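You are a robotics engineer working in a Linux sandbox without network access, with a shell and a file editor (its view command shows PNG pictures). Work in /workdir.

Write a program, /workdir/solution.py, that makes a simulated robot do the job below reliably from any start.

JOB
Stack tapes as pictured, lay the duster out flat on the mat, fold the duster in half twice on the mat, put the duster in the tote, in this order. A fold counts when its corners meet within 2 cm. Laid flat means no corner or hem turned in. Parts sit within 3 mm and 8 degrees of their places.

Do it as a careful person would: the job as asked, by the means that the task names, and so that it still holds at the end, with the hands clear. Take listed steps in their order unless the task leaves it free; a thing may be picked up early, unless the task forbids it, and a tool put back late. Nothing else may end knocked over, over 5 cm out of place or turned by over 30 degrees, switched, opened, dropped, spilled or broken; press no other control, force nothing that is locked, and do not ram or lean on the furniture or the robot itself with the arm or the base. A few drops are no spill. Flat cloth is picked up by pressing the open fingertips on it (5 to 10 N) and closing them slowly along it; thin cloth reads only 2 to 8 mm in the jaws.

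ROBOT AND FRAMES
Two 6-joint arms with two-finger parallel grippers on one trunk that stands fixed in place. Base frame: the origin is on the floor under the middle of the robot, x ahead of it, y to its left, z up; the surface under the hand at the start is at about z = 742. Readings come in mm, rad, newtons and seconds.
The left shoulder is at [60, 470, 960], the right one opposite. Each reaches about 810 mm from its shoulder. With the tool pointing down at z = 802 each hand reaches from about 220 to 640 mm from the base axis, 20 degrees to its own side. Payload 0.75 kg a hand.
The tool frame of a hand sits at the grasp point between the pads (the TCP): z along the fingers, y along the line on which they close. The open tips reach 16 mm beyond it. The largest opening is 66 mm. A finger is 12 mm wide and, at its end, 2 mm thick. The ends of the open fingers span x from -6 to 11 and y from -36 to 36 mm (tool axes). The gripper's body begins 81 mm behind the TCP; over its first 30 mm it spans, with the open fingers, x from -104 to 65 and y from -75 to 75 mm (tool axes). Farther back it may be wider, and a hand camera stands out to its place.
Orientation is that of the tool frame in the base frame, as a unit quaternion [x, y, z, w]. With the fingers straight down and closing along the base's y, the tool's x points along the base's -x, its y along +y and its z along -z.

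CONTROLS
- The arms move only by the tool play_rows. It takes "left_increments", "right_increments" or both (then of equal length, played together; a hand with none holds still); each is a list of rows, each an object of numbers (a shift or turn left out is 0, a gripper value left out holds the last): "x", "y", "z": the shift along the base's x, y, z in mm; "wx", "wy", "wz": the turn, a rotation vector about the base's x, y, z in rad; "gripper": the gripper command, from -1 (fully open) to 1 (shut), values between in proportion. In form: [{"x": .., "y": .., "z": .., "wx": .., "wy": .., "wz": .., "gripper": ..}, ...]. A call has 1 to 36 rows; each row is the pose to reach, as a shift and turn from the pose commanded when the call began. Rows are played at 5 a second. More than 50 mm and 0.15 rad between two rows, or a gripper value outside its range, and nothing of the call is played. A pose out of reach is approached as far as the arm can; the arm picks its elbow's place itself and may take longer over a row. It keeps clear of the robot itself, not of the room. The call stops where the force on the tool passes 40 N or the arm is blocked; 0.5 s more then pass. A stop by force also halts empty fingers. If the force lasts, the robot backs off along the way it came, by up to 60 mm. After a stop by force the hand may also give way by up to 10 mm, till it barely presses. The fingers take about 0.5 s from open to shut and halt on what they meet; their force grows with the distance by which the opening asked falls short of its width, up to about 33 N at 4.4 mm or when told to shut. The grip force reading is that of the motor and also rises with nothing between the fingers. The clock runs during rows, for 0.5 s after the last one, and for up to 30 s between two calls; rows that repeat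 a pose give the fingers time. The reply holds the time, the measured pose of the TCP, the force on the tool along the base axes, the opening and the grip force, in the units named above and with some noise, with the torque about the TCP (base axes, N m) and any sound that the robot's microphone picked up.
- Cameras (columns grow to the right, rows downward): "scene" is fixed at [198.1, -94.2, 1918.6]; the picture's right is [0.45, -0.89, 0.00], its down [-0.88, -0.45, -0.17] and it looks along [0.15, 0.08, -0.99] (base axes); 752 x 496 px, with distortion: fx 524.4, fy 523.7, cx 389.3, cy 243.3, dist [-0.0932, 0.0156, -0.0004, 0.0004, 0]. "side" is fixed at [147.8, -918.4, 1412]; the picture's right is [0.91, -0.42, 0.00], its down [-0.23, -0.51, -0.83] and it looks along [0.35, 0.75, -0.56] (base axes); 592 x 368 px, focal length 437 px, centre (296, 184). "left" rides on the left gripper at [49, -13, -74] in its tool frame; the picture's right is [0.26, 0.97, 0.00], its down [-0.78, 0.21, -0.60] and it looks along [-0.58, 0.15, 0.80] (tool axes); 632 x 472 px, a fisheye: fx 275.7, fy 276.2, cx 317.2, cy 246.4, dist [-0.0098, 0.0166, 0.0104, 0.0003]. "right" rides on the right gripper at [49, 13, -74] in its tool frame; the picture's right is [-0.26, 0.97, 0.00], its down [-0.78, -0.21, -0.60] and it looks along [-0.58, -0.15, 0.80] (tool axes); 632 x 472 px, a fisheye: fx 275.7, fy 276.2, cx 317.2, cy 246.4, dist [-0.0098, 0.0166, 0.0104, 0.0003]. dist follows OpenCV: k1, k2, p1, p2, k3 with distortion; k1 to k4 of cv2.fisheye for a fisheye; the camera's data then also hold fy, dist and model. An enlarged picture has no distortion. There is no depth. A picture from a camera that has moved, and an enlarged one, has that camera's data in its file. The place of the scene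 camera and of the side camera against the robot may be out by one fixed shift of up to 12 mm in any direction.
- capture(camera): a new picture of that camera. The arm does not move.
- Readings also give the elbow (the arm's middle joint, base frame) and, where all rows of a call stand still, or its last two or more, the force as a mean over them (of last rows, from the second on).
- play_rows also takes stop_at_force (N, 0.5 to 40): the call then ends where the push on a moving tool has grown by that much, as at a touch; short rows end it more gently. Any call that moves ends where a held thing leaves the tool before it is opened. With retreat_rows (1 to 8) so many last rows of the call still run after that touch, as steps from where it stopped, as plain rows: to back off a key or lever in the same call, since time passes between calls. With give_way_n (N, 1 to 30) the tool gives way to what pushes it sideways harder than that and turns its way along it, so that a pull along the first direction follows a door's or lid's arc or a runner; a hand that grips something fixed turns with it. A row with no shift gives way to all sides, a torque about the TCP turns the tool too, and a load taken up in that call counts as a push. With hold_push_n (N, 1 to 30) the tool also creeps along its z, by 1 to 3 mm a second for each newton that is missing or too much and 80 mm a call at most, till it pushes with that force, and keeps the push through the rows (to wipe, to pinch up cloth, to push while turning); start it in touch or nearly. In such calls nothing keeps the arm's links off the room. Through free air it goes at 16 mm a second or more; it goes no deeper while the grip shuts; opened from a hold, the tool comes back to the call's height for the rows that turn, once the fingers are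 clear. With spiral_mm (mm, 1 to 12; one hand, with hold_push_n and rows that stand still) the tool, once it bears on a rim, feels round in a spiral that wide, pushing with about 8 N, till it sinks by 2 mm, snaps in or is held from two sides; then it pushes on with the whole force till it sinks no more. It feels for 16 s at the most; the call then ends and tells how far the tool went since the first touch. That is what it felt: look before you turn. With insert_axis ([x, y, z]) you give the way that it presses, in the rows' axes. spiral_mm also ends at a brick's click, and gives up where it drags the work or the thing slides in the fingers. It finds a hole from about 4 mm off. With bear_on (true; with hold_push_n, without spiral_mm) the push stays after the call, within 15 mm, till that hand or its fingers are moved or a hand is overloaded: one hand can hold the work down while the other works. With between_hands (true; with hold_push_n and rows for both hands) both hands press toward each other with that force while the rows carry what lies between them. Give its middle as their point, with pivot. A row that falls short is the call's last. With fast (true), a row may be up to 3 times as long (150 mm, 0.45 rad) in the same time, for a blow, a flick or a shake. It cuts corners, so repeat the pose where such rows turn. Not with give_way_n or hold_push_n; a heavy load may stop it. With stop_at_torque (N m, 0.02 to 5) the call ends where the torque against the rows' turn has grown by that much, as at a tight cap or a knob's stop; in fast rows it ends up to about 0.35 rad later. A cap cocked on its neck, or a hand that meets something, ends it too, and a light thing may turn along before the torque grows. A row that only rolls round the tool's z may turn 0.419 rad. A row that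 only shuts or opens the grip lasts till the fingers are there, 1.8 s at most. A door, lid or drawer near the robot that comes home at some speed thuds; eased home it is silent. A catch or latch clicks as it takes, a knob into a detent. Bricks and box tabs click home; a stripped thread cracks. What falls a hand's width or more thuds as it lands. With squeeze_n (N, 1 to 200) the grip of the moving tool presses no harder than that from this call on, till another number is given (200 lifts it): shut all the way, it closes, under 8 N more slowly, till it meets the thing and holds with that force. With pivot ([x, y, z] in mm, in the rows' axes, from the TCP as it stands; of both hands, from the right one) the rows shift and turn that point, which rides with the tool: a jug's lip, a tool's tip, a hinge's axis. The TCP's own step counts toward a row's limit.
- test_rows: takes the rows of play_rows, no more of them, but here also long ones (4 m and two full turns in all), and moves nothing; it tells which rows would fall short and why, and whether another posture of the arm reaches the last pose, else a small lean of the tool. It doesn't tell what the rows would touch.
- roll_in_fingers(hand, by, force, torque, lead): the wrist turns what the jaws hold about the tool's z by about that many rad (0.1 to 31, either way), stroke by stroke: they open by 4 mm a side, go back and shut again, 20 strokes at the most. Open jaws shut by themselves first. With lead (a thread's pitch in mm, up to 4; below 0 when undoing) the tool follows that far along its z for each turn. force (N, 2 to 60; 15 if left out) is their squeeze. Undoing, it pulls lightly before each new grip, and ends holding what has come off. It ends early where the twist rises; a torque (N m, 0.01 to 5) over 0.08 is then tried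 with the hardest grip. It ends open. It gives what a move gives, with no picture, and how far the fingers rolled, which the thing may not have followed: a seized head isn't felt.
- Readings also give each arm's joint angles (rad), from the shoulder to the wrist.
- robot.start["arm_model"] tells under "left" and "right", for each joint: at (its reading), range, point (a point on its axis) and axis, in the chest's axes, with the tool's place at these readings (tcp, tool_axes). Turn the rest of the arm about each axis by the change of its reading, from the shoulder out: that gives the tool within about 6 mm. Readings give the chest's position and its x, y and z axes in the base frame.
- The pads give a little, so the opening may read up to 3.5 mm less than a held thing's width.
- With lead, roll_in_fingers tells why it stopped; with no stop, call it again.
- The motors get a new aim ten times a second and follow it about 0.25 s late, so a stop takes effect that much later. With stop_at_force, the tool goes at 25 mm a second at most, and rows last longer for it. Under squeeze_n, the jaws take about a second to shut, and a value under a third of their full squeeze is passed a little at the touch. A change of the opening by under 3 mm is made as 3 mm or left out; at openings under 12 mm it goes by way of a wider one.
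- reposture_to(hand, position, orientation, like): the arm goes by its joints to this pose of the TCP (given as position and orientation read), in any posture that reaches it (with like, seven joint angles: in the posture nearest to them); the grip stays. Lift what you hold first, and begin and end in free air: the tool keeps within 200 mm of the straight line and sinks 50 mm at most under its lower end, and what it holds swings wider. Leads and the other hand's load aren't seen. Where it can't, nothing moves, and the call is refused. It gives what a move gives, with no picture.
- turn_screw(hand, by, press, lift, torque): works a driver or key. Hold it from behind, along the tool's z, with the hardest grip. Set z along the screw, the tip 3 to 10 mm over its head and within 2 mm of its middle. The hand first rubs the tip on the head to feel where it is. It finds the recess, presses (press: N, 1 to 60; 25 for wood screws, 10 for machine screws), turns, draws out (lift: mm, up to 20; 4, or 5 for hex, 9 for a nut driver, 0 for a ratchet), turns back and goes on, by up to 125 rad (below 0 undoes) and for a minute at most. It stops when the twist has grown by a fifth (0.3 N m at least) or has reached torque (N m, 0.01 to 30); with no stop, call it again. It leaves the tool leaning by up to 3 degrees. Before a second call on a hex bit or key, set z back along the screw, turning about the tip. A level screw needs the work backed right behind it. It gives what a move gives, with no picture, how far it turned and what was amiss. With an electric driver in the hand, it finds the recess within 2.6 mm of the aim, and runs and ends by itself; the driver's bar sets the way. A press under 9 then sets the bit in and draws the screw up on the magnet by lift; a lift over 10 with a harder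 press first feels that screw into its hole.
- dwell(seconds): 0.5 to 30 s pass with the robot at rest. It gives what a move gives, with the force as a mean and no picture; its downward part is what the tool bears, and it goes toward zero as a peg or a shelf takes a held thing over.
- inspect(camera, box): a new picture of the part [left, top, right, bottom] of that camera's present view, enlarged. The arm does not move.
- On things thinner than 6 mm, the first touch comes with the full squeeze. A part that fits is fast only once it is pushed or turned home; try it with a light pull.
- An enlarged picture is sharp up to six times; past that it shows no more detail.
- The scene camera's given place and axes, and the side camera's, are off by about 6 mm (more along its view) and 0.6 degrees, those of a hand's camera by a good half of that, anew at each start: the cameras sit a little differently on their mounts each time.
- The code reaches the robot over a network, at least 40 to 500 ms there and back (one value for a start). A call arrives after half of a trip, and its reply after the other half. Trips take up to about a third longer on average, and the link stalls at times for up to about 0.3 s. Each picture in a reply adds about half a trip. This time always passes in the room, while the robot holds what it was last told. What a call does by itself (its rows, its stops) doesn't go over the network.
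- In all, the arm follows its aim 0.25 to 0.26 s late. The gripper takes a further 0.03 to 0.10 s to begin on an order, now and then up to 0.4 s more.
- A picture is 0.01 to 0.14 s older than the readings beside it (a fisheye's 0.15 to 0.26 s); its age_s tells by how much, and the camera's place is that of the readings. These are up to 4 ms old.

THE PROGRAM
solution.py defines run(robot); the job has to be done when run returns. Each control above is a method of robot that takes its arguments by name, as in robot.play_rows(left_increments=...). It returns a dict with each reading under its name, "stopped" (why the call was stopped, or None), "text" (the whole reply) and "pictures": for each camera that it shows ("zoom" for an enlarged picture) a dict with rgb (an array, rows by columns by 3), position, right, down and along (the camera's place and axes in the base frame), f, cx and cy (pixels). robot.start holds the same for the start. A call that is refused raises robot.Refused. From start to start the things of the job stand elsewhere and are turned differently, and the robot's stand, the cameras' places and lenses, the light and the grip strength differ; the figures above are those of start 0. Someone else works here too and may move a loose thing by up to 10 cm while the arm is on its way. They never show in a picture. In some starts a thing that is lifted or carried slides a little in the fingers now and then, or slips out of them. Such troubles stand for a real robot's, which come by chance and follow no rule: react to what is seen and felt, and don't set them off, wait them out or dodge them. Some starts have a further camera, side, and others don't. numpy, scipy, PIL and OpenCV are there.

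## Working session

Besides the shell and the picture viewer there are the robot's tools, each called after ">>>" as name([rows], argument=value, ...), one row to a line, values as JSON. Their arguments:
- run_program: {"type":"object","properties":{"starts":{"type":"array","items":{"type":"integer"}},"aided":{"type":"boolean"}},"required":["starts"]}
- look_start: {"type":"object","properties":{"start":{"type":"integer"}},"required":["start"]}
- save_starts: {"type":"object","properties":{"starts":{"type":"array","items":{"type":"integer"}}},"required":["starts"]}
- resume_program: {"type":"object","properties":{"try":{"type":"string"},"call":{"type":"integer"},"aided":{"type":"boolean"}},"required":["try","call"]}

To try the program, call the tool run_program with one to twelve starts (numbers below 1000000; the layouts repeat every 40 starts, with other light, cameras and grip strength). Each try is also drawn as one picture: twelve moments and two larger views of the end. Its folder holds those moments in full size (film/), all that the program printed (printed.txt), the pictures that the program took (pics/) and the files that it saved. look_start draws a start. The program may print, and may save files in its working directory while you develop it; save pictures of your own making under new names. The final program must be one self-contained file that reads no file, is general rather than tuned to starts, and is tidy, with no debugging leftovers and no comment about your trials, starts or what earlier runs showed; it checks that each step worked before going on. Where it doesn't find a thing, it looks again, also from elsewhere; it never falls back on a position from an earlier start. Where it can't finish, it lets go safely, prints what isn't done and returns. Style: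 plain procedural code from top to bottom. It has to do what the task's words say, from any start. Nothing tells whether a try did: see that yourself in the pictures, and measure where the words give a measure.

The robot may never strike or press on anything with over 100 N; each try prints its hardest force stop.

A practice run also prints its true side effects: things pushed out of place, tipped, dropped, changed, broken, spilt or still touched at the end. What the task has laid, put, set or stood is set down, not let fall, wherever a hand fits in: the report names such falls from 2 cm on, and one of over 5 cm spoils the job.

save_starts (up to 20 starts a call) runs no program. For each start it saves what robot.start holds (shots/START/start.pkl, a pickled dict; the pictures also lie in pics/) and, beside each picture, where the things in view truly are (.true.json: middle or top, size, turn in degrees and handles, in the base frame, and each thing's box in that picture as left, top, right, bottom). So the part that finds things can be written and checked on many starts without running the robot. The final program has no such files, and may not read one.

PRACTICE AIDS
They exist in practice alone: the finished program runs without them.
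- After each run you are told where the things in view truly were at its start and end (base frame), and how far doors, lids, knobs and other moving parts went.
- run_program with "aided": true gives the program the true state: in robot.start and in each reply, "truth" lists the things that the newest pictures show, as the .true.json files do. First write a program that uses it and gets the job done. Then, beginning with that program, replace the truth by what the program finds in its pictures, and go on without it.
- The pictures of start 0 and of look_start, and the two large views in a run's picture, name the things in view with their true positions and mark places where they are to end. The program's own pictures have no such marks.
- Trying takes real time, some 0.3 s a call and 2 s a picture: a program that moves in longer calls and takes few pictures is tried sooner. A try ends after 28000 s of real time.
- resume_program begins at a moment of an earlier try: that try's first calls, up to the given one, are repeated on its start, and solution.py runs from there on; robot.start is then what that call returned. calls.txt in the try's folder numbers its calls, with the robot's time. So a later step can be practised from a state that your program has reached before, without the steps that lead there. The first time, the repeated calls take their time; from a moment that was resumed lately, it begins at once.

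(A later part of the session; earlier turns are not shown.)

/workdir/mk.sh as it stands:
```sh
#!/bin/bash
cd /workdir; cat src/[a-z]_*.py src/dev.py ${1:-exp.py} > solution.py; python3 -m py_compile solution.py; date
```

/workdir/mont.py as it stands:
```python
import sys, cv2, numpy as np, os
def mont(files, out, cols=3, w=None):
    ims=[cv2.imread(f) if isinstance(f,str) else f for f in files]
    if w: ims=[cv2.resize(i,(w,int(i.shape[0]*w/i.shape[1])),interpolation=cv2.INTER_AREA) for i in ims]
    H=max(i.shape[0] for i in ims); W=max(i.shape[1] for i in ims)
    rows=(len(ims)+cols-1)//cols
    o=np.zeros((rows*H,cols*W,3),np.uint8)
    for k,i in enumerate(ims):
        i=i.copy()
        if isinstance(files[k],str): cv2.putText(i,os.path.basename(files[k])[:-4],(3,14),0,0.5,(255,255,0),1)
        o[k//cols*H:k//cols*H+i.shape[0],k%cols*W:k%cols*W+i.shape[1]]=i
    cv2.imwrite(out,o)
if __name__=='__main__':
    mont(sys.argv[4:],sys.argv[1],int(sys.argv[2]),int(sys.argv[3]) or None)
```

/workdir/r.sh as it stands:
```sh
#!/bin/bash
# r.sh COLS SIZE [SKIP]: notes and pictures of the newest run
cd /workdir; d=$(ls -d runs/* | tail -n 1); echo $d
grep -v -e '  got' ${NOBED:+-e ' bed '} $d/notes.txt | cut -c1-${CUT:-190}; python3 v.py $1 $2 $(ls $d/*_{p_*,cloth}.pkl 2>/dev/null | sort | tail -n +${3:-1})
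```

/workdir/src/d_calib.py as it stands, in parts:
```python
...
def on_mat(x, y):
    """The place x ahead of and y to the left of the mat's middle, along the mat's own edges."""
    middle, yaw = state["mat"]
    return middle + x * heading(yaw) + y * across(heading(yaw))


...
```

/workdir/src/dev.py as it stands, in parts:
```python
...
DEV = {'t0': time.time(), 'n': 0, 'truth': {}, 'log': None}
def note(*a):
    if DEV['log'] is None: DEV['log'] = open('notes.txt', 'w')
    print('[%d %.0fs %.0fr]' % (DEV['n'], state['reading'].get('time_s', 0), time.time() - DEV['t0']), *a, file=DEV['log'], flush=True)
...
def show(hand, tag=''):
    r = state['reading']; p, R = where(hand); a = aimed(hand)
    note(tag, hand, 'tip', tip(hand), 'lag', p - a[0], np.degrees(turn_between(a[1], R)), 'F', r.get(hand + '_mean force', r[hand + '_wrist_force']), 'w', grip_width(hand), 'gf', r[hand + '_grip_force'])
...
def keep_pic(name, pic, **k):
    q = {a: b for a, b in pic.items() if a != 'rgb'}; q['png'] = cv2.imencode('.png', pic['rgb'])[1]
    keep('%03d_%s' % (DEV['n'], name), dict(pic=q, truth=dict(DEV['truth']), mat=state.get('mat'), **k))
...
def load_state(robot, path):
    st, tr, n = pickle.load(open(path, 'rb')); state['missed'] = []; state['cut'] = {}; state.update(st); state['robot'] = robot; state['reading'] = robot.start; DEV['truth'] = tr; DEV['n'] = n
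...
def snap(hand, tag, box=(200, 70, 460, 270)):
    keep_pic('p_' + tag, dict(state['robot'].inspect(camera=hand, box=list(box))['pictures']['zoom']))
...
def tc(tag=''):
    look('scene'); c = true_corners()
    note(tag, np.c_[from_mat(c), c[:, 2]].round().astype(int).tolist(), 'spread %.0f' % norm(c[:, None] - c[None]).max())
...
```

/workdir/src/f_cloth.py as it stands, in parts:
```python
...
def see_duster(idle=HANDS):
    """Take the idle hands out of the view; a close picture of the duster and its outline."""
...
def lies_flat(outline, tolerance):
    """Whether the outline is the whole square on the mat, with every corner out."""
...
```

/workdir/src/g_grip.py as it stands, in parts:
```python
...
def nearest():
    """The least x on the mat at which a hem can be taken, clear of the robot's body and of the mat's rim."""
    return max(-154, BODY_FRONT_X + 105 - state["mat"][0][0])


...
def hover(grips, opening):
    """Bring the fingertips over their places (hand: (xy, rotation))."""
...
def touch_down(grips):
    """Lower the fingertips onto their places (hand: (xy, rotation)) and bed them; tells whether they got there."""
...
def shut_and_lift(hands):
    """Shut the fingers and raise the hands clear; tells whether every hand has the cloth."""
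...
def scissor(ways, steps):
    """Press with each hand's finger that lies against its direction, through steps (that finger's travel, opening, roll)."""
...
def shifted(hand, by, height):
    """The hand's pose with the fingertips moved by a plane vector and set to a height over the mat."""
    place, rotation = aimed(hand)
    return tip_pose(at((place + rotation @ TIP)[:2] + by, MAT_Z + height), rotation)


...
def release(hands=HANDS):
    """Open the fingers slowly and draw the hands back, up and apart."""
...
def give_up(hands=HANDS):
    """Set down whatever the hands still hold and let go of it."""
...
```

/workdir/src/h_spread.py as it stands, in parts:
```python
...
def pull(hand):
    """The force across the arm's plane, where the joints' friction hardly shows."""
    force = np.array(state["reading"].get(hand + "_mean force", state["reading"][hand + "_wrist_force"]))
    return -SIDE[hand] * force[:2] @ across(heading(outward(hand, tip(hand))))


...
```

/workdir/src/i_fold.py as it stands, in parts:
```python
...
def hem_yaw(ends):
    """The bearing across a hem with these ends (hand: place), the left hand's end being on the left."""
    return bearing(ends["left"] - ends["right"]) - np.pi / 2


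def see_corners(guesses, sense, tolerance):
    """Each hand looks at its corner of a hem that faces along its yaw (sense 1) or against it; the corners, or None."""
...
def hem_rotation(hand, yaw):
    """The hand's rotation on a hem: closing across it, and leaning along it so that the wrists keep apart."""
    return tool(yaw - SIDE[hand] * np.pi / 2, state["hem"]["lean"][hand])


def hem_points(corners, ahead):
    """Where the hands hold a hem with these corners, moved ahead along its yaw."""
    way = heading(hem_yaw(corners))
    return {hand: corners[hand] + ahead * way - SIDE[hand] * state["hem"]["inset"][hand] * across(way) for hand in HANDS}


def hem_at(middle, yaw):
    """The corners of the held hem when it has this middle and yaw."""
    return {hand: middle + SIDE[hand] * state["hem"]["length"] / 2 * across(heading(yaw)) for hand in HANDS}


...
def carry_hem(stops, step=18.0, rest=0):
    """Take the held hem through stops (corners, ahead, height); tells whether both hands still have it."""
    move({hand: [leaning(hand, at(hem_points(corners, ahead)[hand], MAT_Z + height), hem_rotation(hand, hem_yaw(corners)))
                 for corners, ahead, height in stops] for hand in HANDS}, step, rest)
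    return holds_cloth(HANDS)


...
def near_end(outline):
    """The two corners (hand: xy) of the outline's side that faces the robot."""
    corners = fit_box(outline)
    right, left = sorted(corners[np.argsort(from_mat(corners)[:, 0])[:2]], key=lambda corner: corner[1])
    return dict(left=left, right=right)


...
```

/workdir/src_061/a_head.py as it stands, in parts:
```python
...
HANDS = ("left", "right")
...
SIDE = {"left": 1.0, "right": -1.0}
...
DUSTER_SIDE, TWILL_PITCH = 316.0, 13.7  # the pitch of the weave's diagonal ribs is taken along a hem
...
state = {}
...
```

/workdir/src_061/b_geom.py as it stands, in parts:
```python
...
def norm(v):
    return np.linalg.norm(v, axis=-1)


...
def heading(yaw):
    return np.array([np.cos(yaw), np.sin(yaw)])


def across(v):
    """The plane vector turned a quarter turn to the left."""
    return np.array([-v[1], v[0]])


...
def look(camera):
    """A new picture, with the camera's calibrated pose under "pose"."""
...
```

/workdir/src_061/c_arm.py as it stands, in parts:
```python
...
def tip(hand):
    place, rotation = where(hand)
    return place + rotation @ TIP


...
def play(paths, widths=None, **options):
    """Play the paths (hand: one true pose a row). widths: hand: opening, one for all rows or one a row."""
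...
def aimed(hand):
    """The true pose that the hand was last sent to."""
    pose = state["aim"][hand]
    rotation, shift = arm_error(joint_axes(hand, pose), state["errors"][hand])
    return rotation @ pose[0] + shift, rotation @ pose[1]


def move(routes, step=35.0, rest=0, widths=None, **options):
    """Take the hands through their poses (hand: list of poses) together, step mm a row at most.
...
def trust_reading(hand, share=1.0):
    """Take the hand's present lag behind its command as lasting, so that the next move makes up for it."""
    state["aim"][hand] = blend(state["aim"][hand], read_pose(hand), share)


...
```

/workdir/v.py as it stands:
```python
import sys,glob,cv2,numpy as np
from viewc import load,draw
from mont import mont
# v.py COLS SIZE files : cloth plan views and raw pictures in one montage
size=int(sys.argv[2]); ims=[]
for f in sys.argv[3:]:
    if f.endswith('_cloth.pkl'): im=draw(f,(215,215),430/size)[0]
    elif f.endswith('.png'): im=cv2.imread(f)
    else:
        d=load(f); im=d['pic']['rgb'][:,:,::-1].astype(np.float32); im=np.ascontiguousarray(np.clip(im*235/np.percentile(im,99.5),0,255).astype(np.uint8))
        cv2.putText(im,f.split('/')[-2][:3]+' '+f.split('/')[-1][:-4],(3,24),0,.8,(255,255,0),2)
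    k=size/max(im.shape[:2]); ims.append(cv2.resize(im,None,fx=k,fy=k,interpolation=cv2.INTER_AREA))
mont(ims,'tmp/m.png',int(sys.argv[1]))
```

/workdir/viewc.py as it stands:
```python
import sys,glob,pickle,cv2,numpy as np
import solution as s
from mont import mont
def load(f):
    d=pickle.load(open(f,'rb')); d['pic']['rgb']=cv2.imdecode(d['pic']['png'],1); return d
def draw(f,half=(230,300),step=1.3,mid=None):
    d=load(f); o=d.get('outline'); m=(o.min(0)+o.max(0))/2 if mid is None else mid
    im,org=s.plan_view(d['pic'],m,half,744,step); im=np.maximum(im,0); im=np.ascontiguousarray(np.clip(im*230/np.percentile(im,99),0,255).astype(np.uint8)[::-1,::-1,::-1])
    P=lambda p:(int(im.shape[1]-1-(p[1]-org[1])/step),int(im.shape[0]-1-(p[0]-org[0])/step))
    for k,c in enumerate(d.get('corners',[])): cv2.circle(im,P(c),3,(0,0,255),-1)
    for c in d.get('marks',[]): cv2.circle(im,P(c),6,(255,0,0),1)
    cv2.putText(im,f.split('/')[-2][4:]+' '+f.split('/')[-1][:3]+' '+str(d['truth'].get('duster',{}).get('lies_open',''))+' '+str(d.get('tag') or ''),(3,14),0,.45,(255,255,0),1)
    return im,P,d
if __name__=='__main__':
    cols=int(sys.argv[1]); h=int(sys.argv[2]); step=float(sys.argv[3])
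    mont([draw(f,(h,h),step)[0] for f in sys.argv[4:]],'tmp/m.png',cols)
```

View /workdir/tmp/m.png

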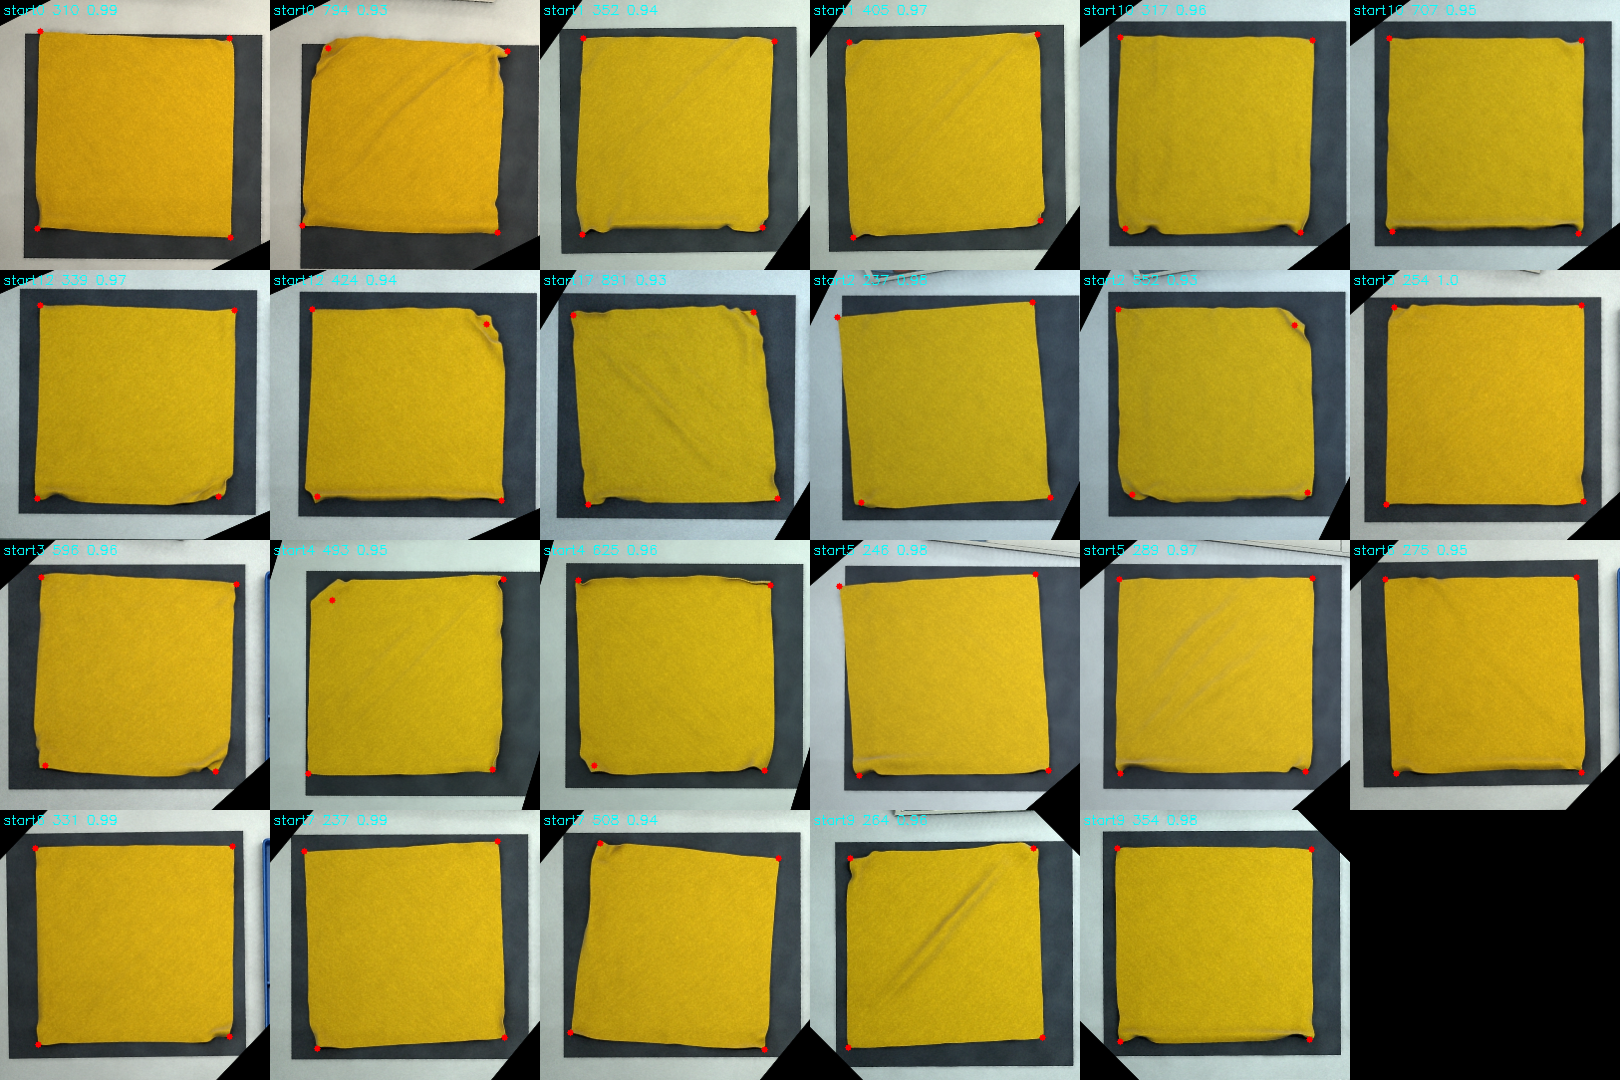

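```bash
cd /workdir && cat > exp.py <<'E'
def take_corners(corners, inset, outer, span):
    state["hem"] = dict(inset=dict(left=inset, right=inset), lean=dict(left=0.0, right=0.0), length=norm(corners["left"] - corners["right"]) - 2)
    def grips():
        return {hand: (xy, hem_rotation(hand, hem_yaw(corners))) for hand, xy in hem_points(corners, span / 2 + outer).items()}
    corners = hover(grips(), span) and see_corners(corners, -1, 18)
    if not corners or not touch_down(grips()):
        return False
    way = heading(hem_yaw(corners))
    for hand in HANDS: snap(hand, 'bed' + hand, (170, 90, 490, 330))
    state["hem"]["inset"] = {hand: SIDE[hand] * (corners[hand] - tip(hand)[:2]) @ across(way) for hand in HANDS}
    note('hold', {h: round(float((tip(h)[:2] - corners[h]) @ way - span / 2), 1) for h in HANDS}, {h: round(float(state['hem']['inset'][h]), 1) for h in HANDS})
    openings = np.linspace(span - 4, 12, 5)
    for first in range(0, 5, 2):
        if play({hand: [aimed(hand)] * (5 - first) for hand in HANDS}, {hand: openings[first:] for hand in HANDS}):
            break
    return shut_and_lift(HANDS)

def draw_out(ways, travel):
    move({hand: [shifted(hand, 0, 3)] for hand in ways}, 6)
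    play({hand: [aimed(hand)] * 5 for hand in ways}, hold_push_n=4, insert_axis=[0, 0, -1])
    for hand in ways: show(hand, 'pressed')
    scissor(ways, [(-0.2 * travel, 16, 0.12), (-0.5 * travel, 26, 0.12), (-0.8 * travel, 34, 0.12), (-travel, 40, 0.12)])
    for hand in HANDS: snap(hand, 'drawn' + hand, (170, 90, 490, 330))
    move({hand: [shifted(hand, 0, 60)] for hand in ways}, 15)

def trial(o, inset, outer, span):
    note('VARI', inset, outer, span)
    if not take_corners(near_end(o), inset, outer, span): return give_up()
    free = DUSTER_SIDE - outer - span; yaw = state['mat'][1]; side = np.clip(-state["mat"][0][1], -12, 12)
    end = nearest() + 34
    H = lambda x: hem_at(on_mat(x, side), yaw)
    carry_hem([(H(-90), 0, 150), (H(0), 0, free + 40), (H(190), 0, free + 40)], 30, 3)
    tc('hang')
    for hand in HANDS: snap(hand, 'hang' + hand, (170, 90, 490, 330)); trust_reading(hand, 0.5)
    carry_hem([(H(180), 0, free + 8), (H(85), 0, free - 25), (H(end + 25), 0, 32)], 22)
    for hand in HANDS: trust_reading(hand)
    carry_hem([(H(end), 0, 12)], 12, 1)
    draw_out({hand: heading(yaw) for hand in HANDS}, 30)
    release()

@guarded
def run(robot):
    load_state(robot, '/workdir/runs/067_start3/271_state.pkl')
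    o = see_duster()[1]
    for v in ((10, 6, 36), (10, 8, 46), (24, 6, 36)):
        trial(o, *v); o = see_duster()[1]; lies_flat(o, 12)
E
./mk.sh exp.py && ls runs/067_start3/27*; sed -n 268,279p runs/067_start3/calls.txt | cut -c1-150
```

```text
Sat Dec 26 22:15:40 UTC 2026
runs/067_start3/271_cloth.pkl
runs/067_start3/271_state.pkl
268 461.7 s play_rows
269 465.2 s play_rows
270 465.3 s capture
271 465.6 s inspect
272 466.1 s inspect
273 466.3 s inspect
274 466.5 s inspect
275 466.7 s inspect
276 466.9 s capture
277 471.5 s play_rows
278 471.6 s capture
279 471.8 s capture
```

>>> resume_program(try="067_start3", call=271, aided=true)

```text
start 3: the program ran to its end; ended at 652 s after 115 calls; force stops 0; side effects: none; picture: runs/068_start3/film.png
truly, at the start (base frame, mm): black tape roll middle [424.0, 278.0, 749.0], turned 124.0 degrees; red tape roll middle [339.0, 471.0, 749.0], turned -166.0 degrees; green tape roll middle [475.0, 504.0, 749.0], turned 110.0 degrees; yellow tape roll middle [316.0, 306.0, 749.0], turned 169.0 degrees; duster middle [578.0, 340.0, 758.0], its own corners [[629.0, 381.0, 741.0], [667.0, 300.0, 755.0], [513.0, 340.0, 741.0], [504.0, 439.0, 741.0]], 25% lying open; mat top [468.0, 32.0, 742.0], turned -90.0 degrees; tote top [513.0, -303.0, 744.0], turned -90.0 degrees; tote middle [468.0, -303.0, 782.0], turned -90.0 degrees
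truly, at the end (base frame, mm): black tape roll middle [351.0, -304.0, 753.0], turned 63.0 degrees; red tape roll middle [353.0, -302.0, 772.0], turned 105.0 degrees; green tape roll middle [353.0, -303.0, 791.0], turned 16.0 degrees; yellow tape roll middle [352.0, -304.0, 810.0], turned 111.0 degrees; duster middle [423.0, 15.0, 746.0], its own corners [[392.0, 172.0, 745.0], [339.0, -103.0, 752.0], [551.0, -148.0, 743.0], [566.0, 159.0, 744.0]], 75% lying open; mat top [468.0, 32.0, 742.0], turned -90.0 degrees; tote top [513.0, -303.0, 744.0], turned -90.0 degrees; wire hank middle [345.0, -781.0, 753.0], turned 90.0 degrees; wire hank middle [433.0, -824.0, 753.0], turned 90.0 degrees; wire hank middle [331.0, -868.0, 753.0], turned 90.0 degrees; tote middle [468.0, -303.0, 782.0], turned -90.0 degrees
```

```bash
cd /workdir && NOBED=1 ./r.sh 7 228 2
```

```text
runs/068_start3
[273 466s 354r] cloth open 1.01 1.0 [[-151, 154, 745], [-149, -162, 743], [165, -160, 743], [166, 147, 745]]
[273 466s 354r] VARI 10 6 36
[275 470s 357r] corner left (array([-0.,  2.]), array([-151.1,  155.9]), 10.7)
[276 470s 358r] corner right (array([2.7, 1. ]), array([-150.7, -161.2]), 5.3)
[279 474s 361r] near [-0.6  0.2  3.8] left tip [346.1 178.5 745.8] lag [-0.6  0.2  2.9] [-0.1  0.1  0.2] F [-3.3, 4.4, 6.2] w 35.9 gf 0.1
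[279 474s 361r] near [-0.   0.2  3.2] right tip [ 347.5 -118.6  745.2] lag [-0.   0.2  2.2] [ 0.1 -0.1  0.6] F [-1.9, -2.8, 12.2] w 35.5 gf 0.1
[285 481s 372r] hold {'left': 5.9, 'right': 6.0} {'left': 11.9, 'right': 10.3}
[288 492s 386r] lifted left tip [342.9 178.7 779.4] lag [-0.  0.  0.] [-0.  0. -0.] F [-0.5, -1.0, -4.8] w 2.7 gf 5.2
[288 492s 386r] lifted right tip [ 342.  -122.   773.8] lag [ 0. -0.  0.] [ 0. -0. -0.] F [0.7, 1.6, -3.9] w 2.7 gf 7.1
[290 498s 395r] hang [[203, 132, 1044], [200, -157, 1042], [215, -168, 788], [187, 135, 788]] spread 395
[296 507s 412r] pressed left tip [355.  161.1 746.5] lag [0. 0. 0.] [0. 0. 0.] F [0.95, -0.93, 8.37] w 2.9 gf 4.8
[296 507s 412r] pressed right tip [ 351.6 -125.5  745.9] lag [0. 0. 0.] [0. 0. 0.] F [-2.13, -1.87, 6.96] w 2.7 gf 6.8
[300 512s 419r] swept {'left': ['-4/-0.1', '-14/-2.1', '-16/-1.7', '-22/-1.8'], 'right': ['-7/-1.9', '-9/-1.9', '-14/-1.9', '-22/-1.5']}
[309 526s 429r] cloth open 0.91 0.91 [[-134, 143, 743], [-112, -168, 743], [157, -172, 743], [155, 139, 745]]
[309 526s 429r] flat? open 0.912 sides [307.5 291.9 319.7 289.4] gaps [3.2 0.1 3.7 8.2] stray 7.7 at [[-129.0, 139.0], [-132.0, -168.0], [160.0, -173.0], [160.0, 146.0]]
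[309 526s 429r] VARI 10 8 46
[311 531s 431r] corner left (array([-9.3,  1. ]), array([-138.1,  140.5]), 9.8)
[312 531s 432r] corner right (array([-4. ,  0.1]), array([-135.9, -167.9]), 7.1)
[315 535s 435r] near [-2.4  2.   4.1] left tip [364.4 165.1 746.1] lag [-2.3  1.9  3.1] [ 0.3  0.2 -0.1] F [-7.4, 10.2, 14.2] w 46.4 gf 1.1
[315 535s 435r] near [-1.   0.   3.5] right tip [ 368.3 -125.3  745.5] lag [-1.   0.1  2.4] [-0.1  0.1  0.4] F [-3.5, -4.8, 9.0] w 46.2 gf 0.3
[321 541s 447r] hold {'left': 6.8, 'right': 8.3} {'left': 11.0, 'right': 12.1}
[322 541s 450r] stopped: stopped in row 3 (right hand): the held thing left the tool; the commanded pose is now the measured one
[325 553s 464r] lifted left tip [363.  163.2 782. ] lag [0. 0. 0.] [0. 0. 0.] F [-0.3, -1.5, -4.3] w 2.9 gf 4.3
[325 553s 464r] lifted right tip [ 363.4 -123.7  779.1] lag [0. 0. 0.] [0. 0. 0.] F [0.0, -0.2, -5.9] w 2.7 gf 5.5
[327 558s 474r] hang [[184, 133, 1007], [190, -157, 1017], [212, -171, 803], [208, 132, 797]] spread 367
[333 568s 490r] pressed left tip [356.3 161.8 746.9] lag [0. 0. 0.] [0. 0. 0.] F [0.76, 0.39, 6.47] w 2.9 gf 4.2
[333 568s 490r] pressed right tip [ 355.7 -120.1  746.9] lag [0. 0. 0.] [0. 0. 0.] F [1.35, -0.33, 7.18] w 2.9 gf 6.0
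[337 573s 497r] swept {'left': ['-7/-1.0', '-12/-2.3', '-15/-2.1', '-22/-2.2'], 'right': ['-7/-1.7', '-9/-1.7', '-17/-2.6', '-22/-2.6']}
[346 588s 507r] cloth open 0.82 0.82 [[-103, 147, 743], [-112, -168, 745], [124, -172, 743], [129, 139, 746]]
[346 588s 507r] flat? open 0.821 sides [256.3 318.3 268.7 306.3] gaps [0.3 4.7 7.6 2.3] stray 7.8 at [[-128.0, -165.0], [129.0, -173.0], [135.0, 145.0], [-134.0, 142.0]]
[346 588s 507r] VARI 24 6 36
[348 592s 510r] corner left (array([-3.9,  5. ]), array([-138.1,  146.5]), 4.9)
[349 592s 511r] corner right (array([-6.3, -2.7]), array([-133.8, -167.4]), 5.5)
[352 596s 514r] near [0.9 0.4 4.1] left tip [360.9 155.7 746.1] lag [0.8 0.5 3.2] [-0.2 -0.3 -0.2] F [-0.5, 0.4, 13.0] w 36.3 gf 1.0
[352 596s 514r] near [-0.2  0.5  4.6] right tip [ 363.9 -110.2  746.6] lag [-0.2  0.5  3.6] [ 0.2 -0.1  0.2] F [-2.8, -4.1, 12.6] w 36.3 gf 0.8
[361 606s 531r] hold {'left': 6.7, 'right': 5.1} {'left': 23.3, 'right': 23.7}
[362 606s 536r] stopped: stopped in row 4 (right hand): the held thing left the tool; the commanded pose is now the measured one
[365 618s 549r] lifted left tip [356.5 156.9 782.4] lag [0. 0. 0.] [-0.  0. -0.] F [0.0, -0.7, -5.2] w 2.5 gf 5.0
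[365 618s 549r] lifted right tip [ 358.4 -110.9  781.2] lag [0. 0. 0.] [-0.  0.  0.] F [1.7, 2.1, -5.7] w 2.5 gf 7.1
[367 623s 559r] hang [[181, 130, 1005], [179, -143, 1015], [205, -173, 839], [205, 124, 823]] spread 346
[373 632s 577r] pressed left tip [351.  148.4 746.1] lag [0. 0. 0.] [0. 0. 0.] F [-2.23, 1.75, 7.8] w 2.5 gf 4.9
[373 632s 577r] pressed right tip [ 354.4 -108.9  746.2] lag [0. 0. 0.] [0. 0. 0.] F [-0.33, -0.97, 7.88] w 2.7 gf 8.8
[377 638s 584r] swept {'left': ['-7/-1.7', '-10/-1.5', '-13/-1.4', '-23/-1.6'], 'right': ['-5/0.3', '-8/0.5', '-16/0.5', '-27/0.6']}
[386 652s 595r] cloth open 0.75 0.75 [[-76, 140, 745], [-129, -135, 752], [83, -180, 743], [98, 127, 744]]
[386 652s 595r] flat? open 0.746 sides [234.9 318.5 234.2 312.4] gaps [3.6 5.1 9.8 4.4] stray 24.2 at [[-147.0, -168.0], [87.0, -183.0], [104.0, 135.0], [-130.0, 144.0]]
```

View /workdir/tmp/m.png

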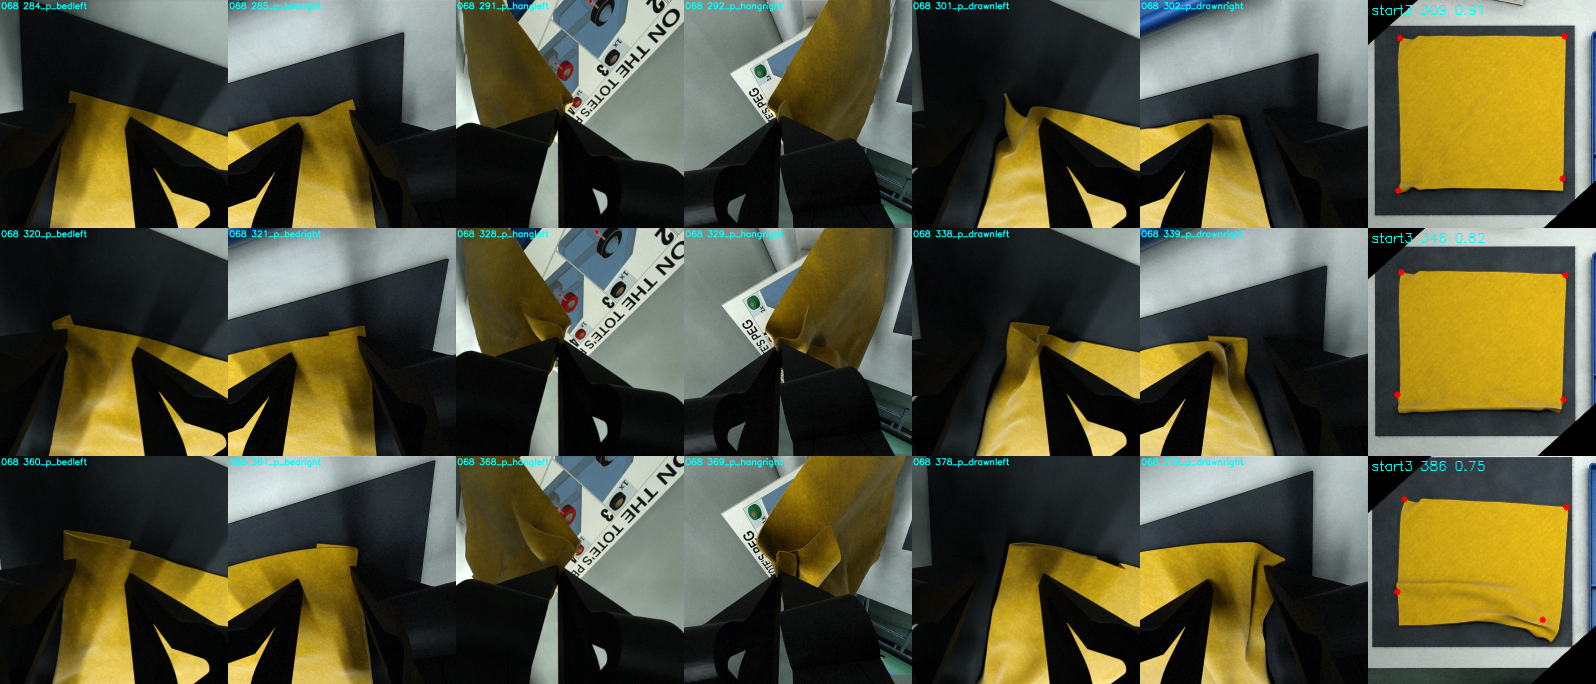

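```bash
cd /workdir && python3 - <<'E'
s=open('exp.py').read()
s=s.replace('''    carry_hem([(H(180), 0, free + 8), (H(85), 0, free - 25), (H(end + 25), 0, 32)], 22)
    for hand in HANDS: trust_reading(hand)
    carry_hem([(H(end), 0, 12)], 12, 1)
    draw_out({hand: heading(yaw) for hand in HANDS}, 30)
''','''    carry_hem([(H(180), 0, free + 8), (H(85), 0, free - 25), (H(end), 0, 45)], 22)
    for hand in HANDS: trust_reading(hand)
    carry_hem([(H(end - 12), 0, 30)], 12, 1)
    for hand in HANDS: trust_reading(hand, 0.6); show(hand, 'over'); snap(hand, 'over' + hand, (170, 90, 490, 330))
    tc('over')
    carry_hem([(H(end - 5), 0, 18), (H(end + 22), 0, 3)], 8, 1)
    tc('down')
    draw_out({hand: heading(yaw) for hand in HANDS}, 58)
''')
s=s.replace("snap(hand, 'hang' + hand, (170, 90, 490, 330)); ","").replace("    for hand in HANDS: snap(hand, 'bed' + hand, (170, 90, 490, 330))\n","")
s=s.replace("for hand in ways: show(hand, 'pressed')","for hand in ways: show(hand, 'pressed'); snap(hand, 'pr' + hand, (170, 90, 490, 330))")
s=s.replace("[(-0.2 * travel, 16, 0.12), (-0.5 * travel, 26, 0.12), (-0.8 * travel, 34, 0.12), (-travel, 40, 0.12)]","[(-0.15 * travel, 16, 0.12), (-0.35 * travel, 26, 0.12), (-0.6 * travel, 34, 0.12), (-0.8 * travel, 36, 0.12), (-travel, 36, 0.12)]")
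s=s.replace("((10, 6, 36), (10, 8, 46), (24, 6, 36))","((10, 6, 36), (10, 6, 36), (24, 6, 36))")
open('exp.py','w').write(s)
E
./mk.sh exp.py
```

```text
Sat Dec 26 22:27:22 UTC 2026
```

>>> resume_program(try="067_start3", call=271, aided=true)

```text
start 3: the program ran to its end; ended at 611 s after 91 calls; force stops 0; side effects: none; picture: runs/069_start3/film.png
truly, at the start (base frame, mm): black tape roll middle [424.0, 278.0, 749.0], turned 124.0 degrees; red tape roll middle [339.0, 471.0, 749.0], turned -166.0 degrees; green tape roll middle [475.0, 504.0, 749.0], turned 110.0 degrees; yellow tape roll middle [316.0, 306.0, 749.0], turned 169.0 degrees; duster middle [578.0, 340.0, 758.0], its own corners [[629.0, 381.0, 741.0], [667.0, 300.0, 755.0], [513.0, 340.0, 741.0], [504.0, 439.0, 741.0]], 25% lying open; mat top [468.0, 32.0, 742.0], turned -90.0 degrees; tote top [513.0, -303.0, 744.0], turned -90.0 degrees; tote middle [468.0, -303.0, 782.0], turned -90.0 degrees
truly, at the end (base frame, mm): black tape roll middle [351.0, -304.0, 753.0], turned 63.0 degrees; red tape roll middle [353.0, -302.0, 772.0], turned 105.0 degrees; green tape roll middle [353.0, -303.0, 791.0], turned 16.0 degrees; yellow tape roll middle [352.0, -304.0, 810.0], turned 111.0 degrees; duster middle [438.0, 29.0, 745.0], its own corners [[285.0, 174.0, 741.0], [292.0, -130.0, 743.0], [607.0, -114.0, 743.0], [576.0, 188.0, 743.0]], 92% lying open; mat top [468.0, 32.0, 742.0], turned -90.0 degrees; tote top [513.0, -303.0, 744.0], turned -90.0 degrees; wire hank middle [345.0, -781.0, 753.0], turned 90.0 degrees; wire hank middle [433.0, -824.0, 753.0], turned 90.0 degrees; wire hank middle [331.0, -868.0, 753.0], turned 90.0 degrees; tote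 middle [468.0, -303.0, 782.0], turned -90.0 degrees; wire hank middle [438.0, -923.0, 753.0], turned 90.0 degrees
```

```bash
cd /workdir && NOBED=1 ./r.sh 7 228 2 | grep -v -e near -e lifted -e corner
```

```text
runs/069_start3
[273 466s 2r] cloth open 1.01 1.0 [[-151, 154, 745], [-149, -162, 743], [165, -160, 743], [166, 147, 745]]
[273 466s 2r] VARI 10 6 36
[283 481s 16r] hold {'left': 5.9, 'right': 6.2} {'left': 13.4, 'right': 9.1}
[288 497s 39r] hang [[197, 134, 1052], [199, -156, 1042], [220, -180, 788], [187, 120, 768]] spread 411
[290 504s 50r] over left tip [343.1 161.8 772.7] lag [ 0.5 -0.9  0.3] [-0.  0.  0.] F [1.7, -1.0, 3.1] w 1.9 gf 32.8
[291 504s 51r] over right tip [ 342.7 -128.4  771.9] lag [ 0.1 -0.3 -0. ] [-0.  -0.1 -0.1] F [0.5, 1.4, 2.9] w 2.7 gf 6.8
[293 504s 54r] over [[-132, 140, 766], [-139, -169, 756], [145, -181, 743], [158, 125, 743]] spread 425
[295 506s 58r] down [[-116, 136, 744], [-123, -168, 743], [145, -181, 743], [158, 125, 743]] spread 411
[297 509s 63r] pressed left tip [365.8 159.2 746.9] lag [0. 0. 0.] [0. 0. 0.] F [-6.5, 2.25, 5.12] w 1.5 gf 33.1
[298 509s 64r] pressed right tip [ 367.8 -126.6  745.2] lag [0. 0. 0.] [0. 0. 0.] F [-7.12, -6.21, 5.89] w 2.7 gf 6.7
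[304 516s 76r] swept {'left': ['-3/-0.8', '-10/-2.3', '-22/-2.3', '-42/-2.3', '-59/-2.5'], 'right': ['-2/0.0', '-9/0.1', '-27/0.2', '-43/0.1', '-58/0.3']}
[313 530s 87r] cloth open 0.98 0.97 [[-138, 141, 743], [-178, -165, 743], [139, -182, 743], [154, 125, 743]]
[313 530s 87r] flat? open 0.981 sides [316.7 320.  308.5 310.5] gaps [ 0.8  2.4 11.1  3.4] stray 11.6 at [[-175.0, -167.0], [142.0, -183.0], [160.0, 136.0], [-149.0, 142.0]]
[313 530s 87r] VARI 10 6 36
[323 545s 101r] hold {'left': 8.2, 'right': 4.5} {'left': 11.7, 'right': 8.9}
[328 560s 125r] hang [[190, 142, 1030], [191, -152, 1043], [223, -157, 786], [190, 137, 799]] spread 387
[330 567s 135r] over left tip [341.6 164.3 771.2] lag [-0.1  0.5 -0.3] [0.1 0.1 0.1] F [1.5, -1.5, 2.5] w 2.3 gf 4.9
[331 567s 136r] over right tip [ 342.1 -124.9  771.6] lag [-0.1  0.  -0.2] [ 0. -0. -0.] F [0.8, 0.2, 2.6] w 2.7 gf 5.9
[333 567s 138r] over [[-148, 146, 756], [-140, -164, 758], [145, -153, 743], [130, 152, 743]] spread 419
[335 570s 142r] down [[-127, 146, 743], [-124, -164, 743], [144, -153, 743], [129, 152, 743]] spread 405
[337 572s 146r] pressed left tip [369.6 163.6 746.6] lag [0. 0. 0.] [0. 0. 0.] F [-6.89, 3.62, 6.17] w 2.3 gf 5.3
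[338 572s 147r] pressed right tip [ 368.  -124.3  745.4] lag [0. 0. 0.] [0. 0. 0.] F [-6.2, -4.87, 5.16] w 2.7 gf 6.5
[344 580s 159r] swept {'left': ['-4/-1.0', '-10/-0.7', '-28/-0.4', '-43/-0.7', '-59/-0.8'], 'right': ['-4/-0.3', '-9/0.1', '-26/-0.0', '-43/0.1', '-58/-0.1']}
[353 594s 170r] cloth open 0.92 0.92 [[-183, 142, 741], [-176, -162, 743], [139, -146, 743], [108, 156, 743]]
[353 594s 170r] flat? open 0.924 sides [309.2 293.6 317.4 288.9] gaps [ 3.4  2.2  4.4 12.6] stray 25.6 at [[-174.0, 139.0], [-149.0, -170.0], [143.0, -148.0], [114.0, 168.0]]
[353 594s 170r] VARI 24 6 36
[356 598s 174r] GIVE UP {'left': 35.9, 'right': 35.7}
[362 611s 180r] cloth open 0.92 0.92 [[-183, 142, 741], [-176, -162, 743], [139, -146, 743], [108, 156, 743]]
[362 611s 180r] flat? open 0.924 sides [309.3 293.6 317.4 288.5] gaps [ 3.2  2.6  4.3 12.8] stray 25.7 at [[-173.0, 139.0], [-150.0, -170.0], [143.0, -148.0], [114.0, 168.0]]
```

View /workdir/tmp/m.png

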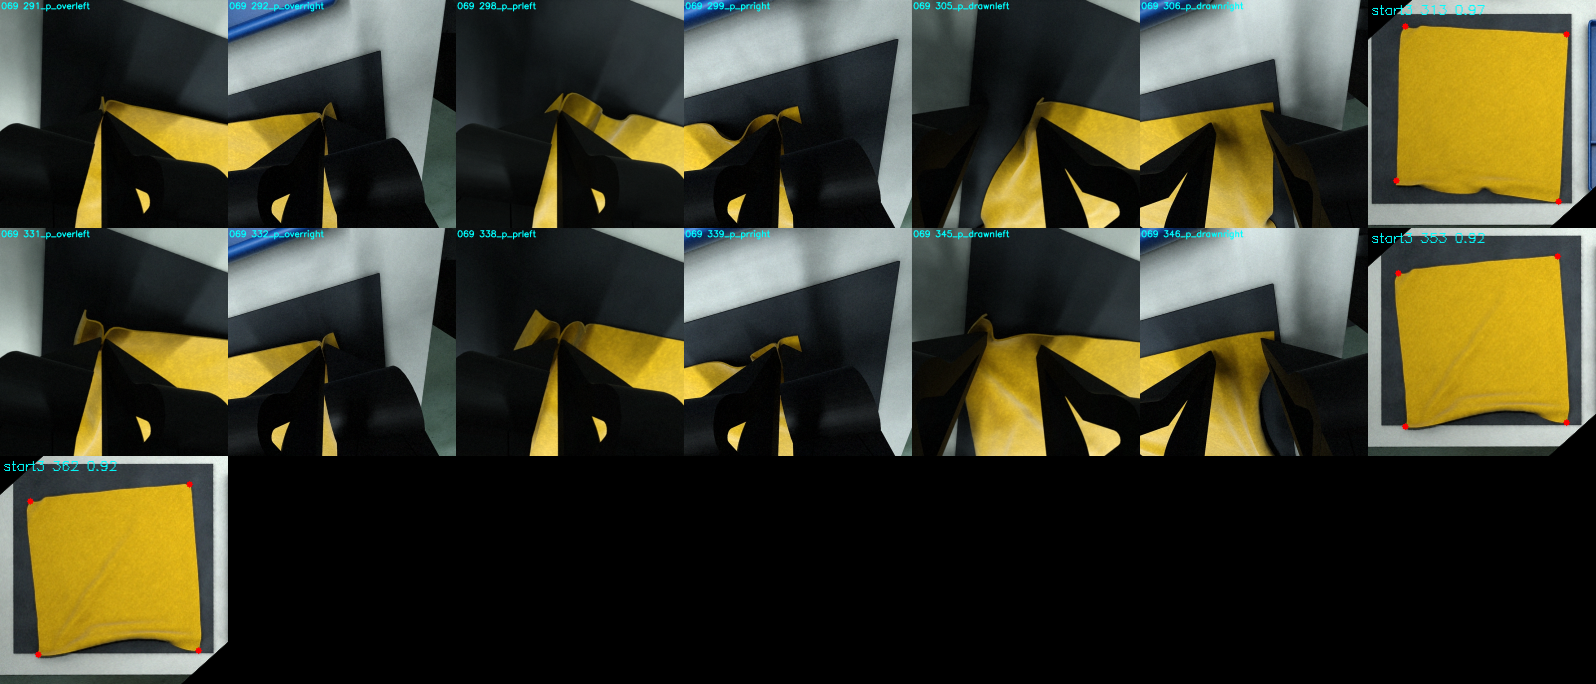

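```bash
cd /workdir && for r in 052 053 056 057; do echo $r; grep -E "cloth open|spread [0-9]" runs/${r}_start8/notes.txt | sed -E 's/^\[([0-9]*)[^]]*\]/\1/' | cut -c1-150; done; python3 v.py 5 300 $(for r in 052 056 057; do ls runs/${r}_start8/*_cloth.pkl | sed -n '1p;$p'; done)
```

```text
052
413 held [[-109, 152, 786], [-113, 149, 771], [175, 129, 743], [167, 129, 756]] spread 290
419 mid [[-53, 141, 837], [-59, 138, 823], [58, 152, 743], [48, 152, 756]] spread 146
430 cloth open 0.26 0.26 [[58, 151, 775], [53, 144, 773], [58, 151, 743], [52, 157, 751]]
431 F2 [[58, 151, 775], [53, 144, 773], [58, 151, 743], [52, 157, 751]] spread 32
053
413 held [[-113, 157, 788], [-109, 144, 771], [176, 130, 743], [170, 129, 755]] spread 294
415 top [[-153, 129, 1071], [-165, -27, 946], [-154, 18, 743], [-120, 122, 766]] spread 346
417 turn [[61, 134, 901], [51, -47, 773], [-144, -22, 743], [-57, 131, 743]] spread 302
421 mid [[6, 133, 824], [60, -45, 761], [-143, -23, 743], [-57, 131, 743]] spread 230
432 cloth open 0.28 0.28 [[-26, 74, 752], [-11, -57, 757], [-146, -33, 743], [-56, 135, 743]]
433 F2 [[-26, 74, 752], [-11, -57, 757], [-146, -33, 743], [-56, 135, 743]] spread 198
056
409 left up [[-129, 154, 765], [-125, 149, 751], [174, 134, 743], [167, 139, 756]] spread 304
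412 leaned [[-127, 146, 762], [-124, 136, 751], [170, 135, 743], [164, 140, 756]] spread 298
429 held [[-128, 146, 761], [-125, 138, 750], [166, 130, 743], [160, 134, 755]] spread 295
431 top [[-152, 120, 1053], [-149, 107, 1048], [-161, 122, 784], [-106, 106, 791]] spread 269
434 turn [[50, 120, 869], [53, 105, 863], [-81, 122, 752], [-23, 96, 743]] spread 176
438 mid [[4, 124, 793], [2, 110, 792], [-82, 121, 751], [-23, 96, 743]] spread 96
449 cloth open 0.19 0.19 [[-71, 130, 744], [-86, 115, 750], [-83, 123, 749], [-24, 97, 743]]
450 F2 [[-71, 130, 744], [-86, 115, 750], [-83, 123, 749], [-24, 97, 743]] spread 65
057
408 left up [[-130, 159, 765], [-113, 156, 748], [177, 131, 743], [171, 137, 755]] spread 309
411 leaned [[-121, 147, 770], [-109, 134, 749], [178, 131, 743], [168, 139, 755]] spread 301
431 held [[-121, 149, 770], [-110, 136, 749], [178, 131, 743], [168, 139, 755]] spread 301
433 top [[-155, 124, 1065], [-148, 106, 1050], [-168, 101, 781], [-150, 126, 795]] spread 285
436 turn [[47, 124, 882], [54, 105, 866], [-62, 121, 757], [-45, 140, 743]] spread 167
440 mid [[-5, 126, 812], [5, 111, 794], [-62, 121, 757], [-45, 140, 743]] spread 81
451 cloth open 0.24 0.24 [[-70, 132, 744], [-52, 120, 745], [-64, 125, 750], [-45, 143, 743]]
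452 F2 [[-70, 132, 744], [-52, 120, 745], [-64, 125, 750], [-45, 143, 743]] spread 27
```

```bash
cd /workdir && python3 - <<'E'
s=open('exp.py').read()
s=s.replace('length=norm(corners["left"] - corners["right"]) - 2)','length=0)')
s=s.replace('''    note('hold',''','''    state["hem"]["length"] = norm(corners["left"] - corners["right"]) + DEV['taut']
    note('hold',''')
s=s.replace('''    carry_hem([(H(180), 0, free + 8), (H(85), 0, free - 25), (H(end), 0, 45)], 22)
    for hand in HANDS: trust_reading(hand)
    carry_hem([(H(end - 12), 0, 30)], 12, 1)
''','''    note('pull', pull('left'), pull('right'), norm(tip('left') - tip('right')))
    carry_hem([(H(180), 0, free + 8), (H(85), 0, free - 25), (H(end), 0, 55)], 22)
    for hand in HANDS: trust_reading(hand, 0.6)
    carry_hem([(H(end - 12), 0, 38)], 12, 2)
    note('pull', pull('left'), pull('right'), norm(tip('left') - tip('right')))
''')
s=s.replace("carry_hem([(H(end - 5), 0, 18), (H(end + 22), 0, 3)], 8, 1)","carry_hem([(H(end - 6), 0, 22), (H(end + 20), 0, 3)], 8, 1)")
s=s.replace("end = nearest() + 34","end = nearest() + 50").replace("H(180)","H(195)").replace("H(190)","H(205)").replace("H(85)","H(100)")
s=s.replace("    for v in ((10, 6, 36), (10, 6, 36), (24, 6, 36)):\n        trial(o, *v);","    for DEV['taut'], *v in ((5, 10, 10, 36), (8, 12, 10, 30), (5, 30, 10, 36), (5, 40, 10, 36)):\n        trial(o, *v);")
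s=s.replace("; snap(hand, 'pr' + hand, (170, 90, 490, 330))","").replace("    for hand in HANDS: snap(hand, 'drawn' + hand, (170, 90, 490, 330))\n","")
s=s.replace("    tc('down')\n","    tc('down'); keep_pic('p_side', look('side'))\n")
open('exp.py','w').write(s)
E
grep -c side runs/067_start3/calls.txt; ls runs/067_start3/pics | head -5; sed -i "s/; keep_pic('p_side', look('side'))//" exp.py; ./mk.sh exp.py
```

```text
0
000_left.json
000_left.png
000_right.json
000_right.png
000_scene.json
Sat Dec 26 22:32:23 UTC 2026
```

>>> resume_program(try="067_start3", call=271, aided=true)

```text
start 3: the program ran to its end; ended at 614 s after 82 calls; force stops 0; side effects: none; picture: runs/070_start3/film.png
truly, at the start (base frame, mm): black tape roll middle [424.0, 278.0, 749.0], turned 124.0 degrees; red tape roll middle [339.0, 471.0, 749.0], turned -166.0 degrees; green tape roll middle [475.0, 504.0, 749.0], turned 110.0 degrees; yellow tape roll middle [316.0, 306.0, 749.0], turned 169.0 degrees; duster middle [578.0, 340.0, 758.0], its own corners [[629.0, 381.0, 741.0], [667.0, 300.0, 755.0], [513.0, 340.0, 741.0], [504.0, 439.0, 741.0]], 25% lying open; mat top [468.0, 32.0, 742.0], turned -90.0 degrees; tote top [513.0, -303.0, 744.0], turned -90.0 degrees; tote middle [468.0, -303.0, 782.0], turned -90.0 degrees
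truly, at the end (base frame, mm): black tape roll middle [351.0, -304.0, 753.0], turned 63.0 degrees; red tape roll middle [353.0, -302.0, 772.0], turned 105.0 degrees; green tape roll middle [353.0, -303.0, 791.0], turned 16.0 degrees; yellow tape roll middle [352.0, -304.0, 810.0], turned 111.0 degrees; duster middle [458.0, 12.0, 744.0], its own corners [[306.0, 171.0, 743.0], [299.0, -128.0, 743.0], [606.0, -150.0, 743.0], [620.0, 158.0, 743.0]], 96% lying open; mat top [468.0, 32.0, 742.0], turned -90.0 degrees; tote top [513.0, -303.0, 744.0], turned -90.0 degrees; wire hank middle [345.0, -781.0, 753.0], turned 90.0 degrees; wire hank middle [433.0, -824.0, 753.0], turned 90.0 degrees; wire hank middle [331.0, -868.0, 753.0], turned 90.0 degrees; tote middle [468.0, -303.0, 782.0], turned -90.0 degrees; wire hank middle [438.0, -923.0, 753.0], turned 90.0 degrees
```

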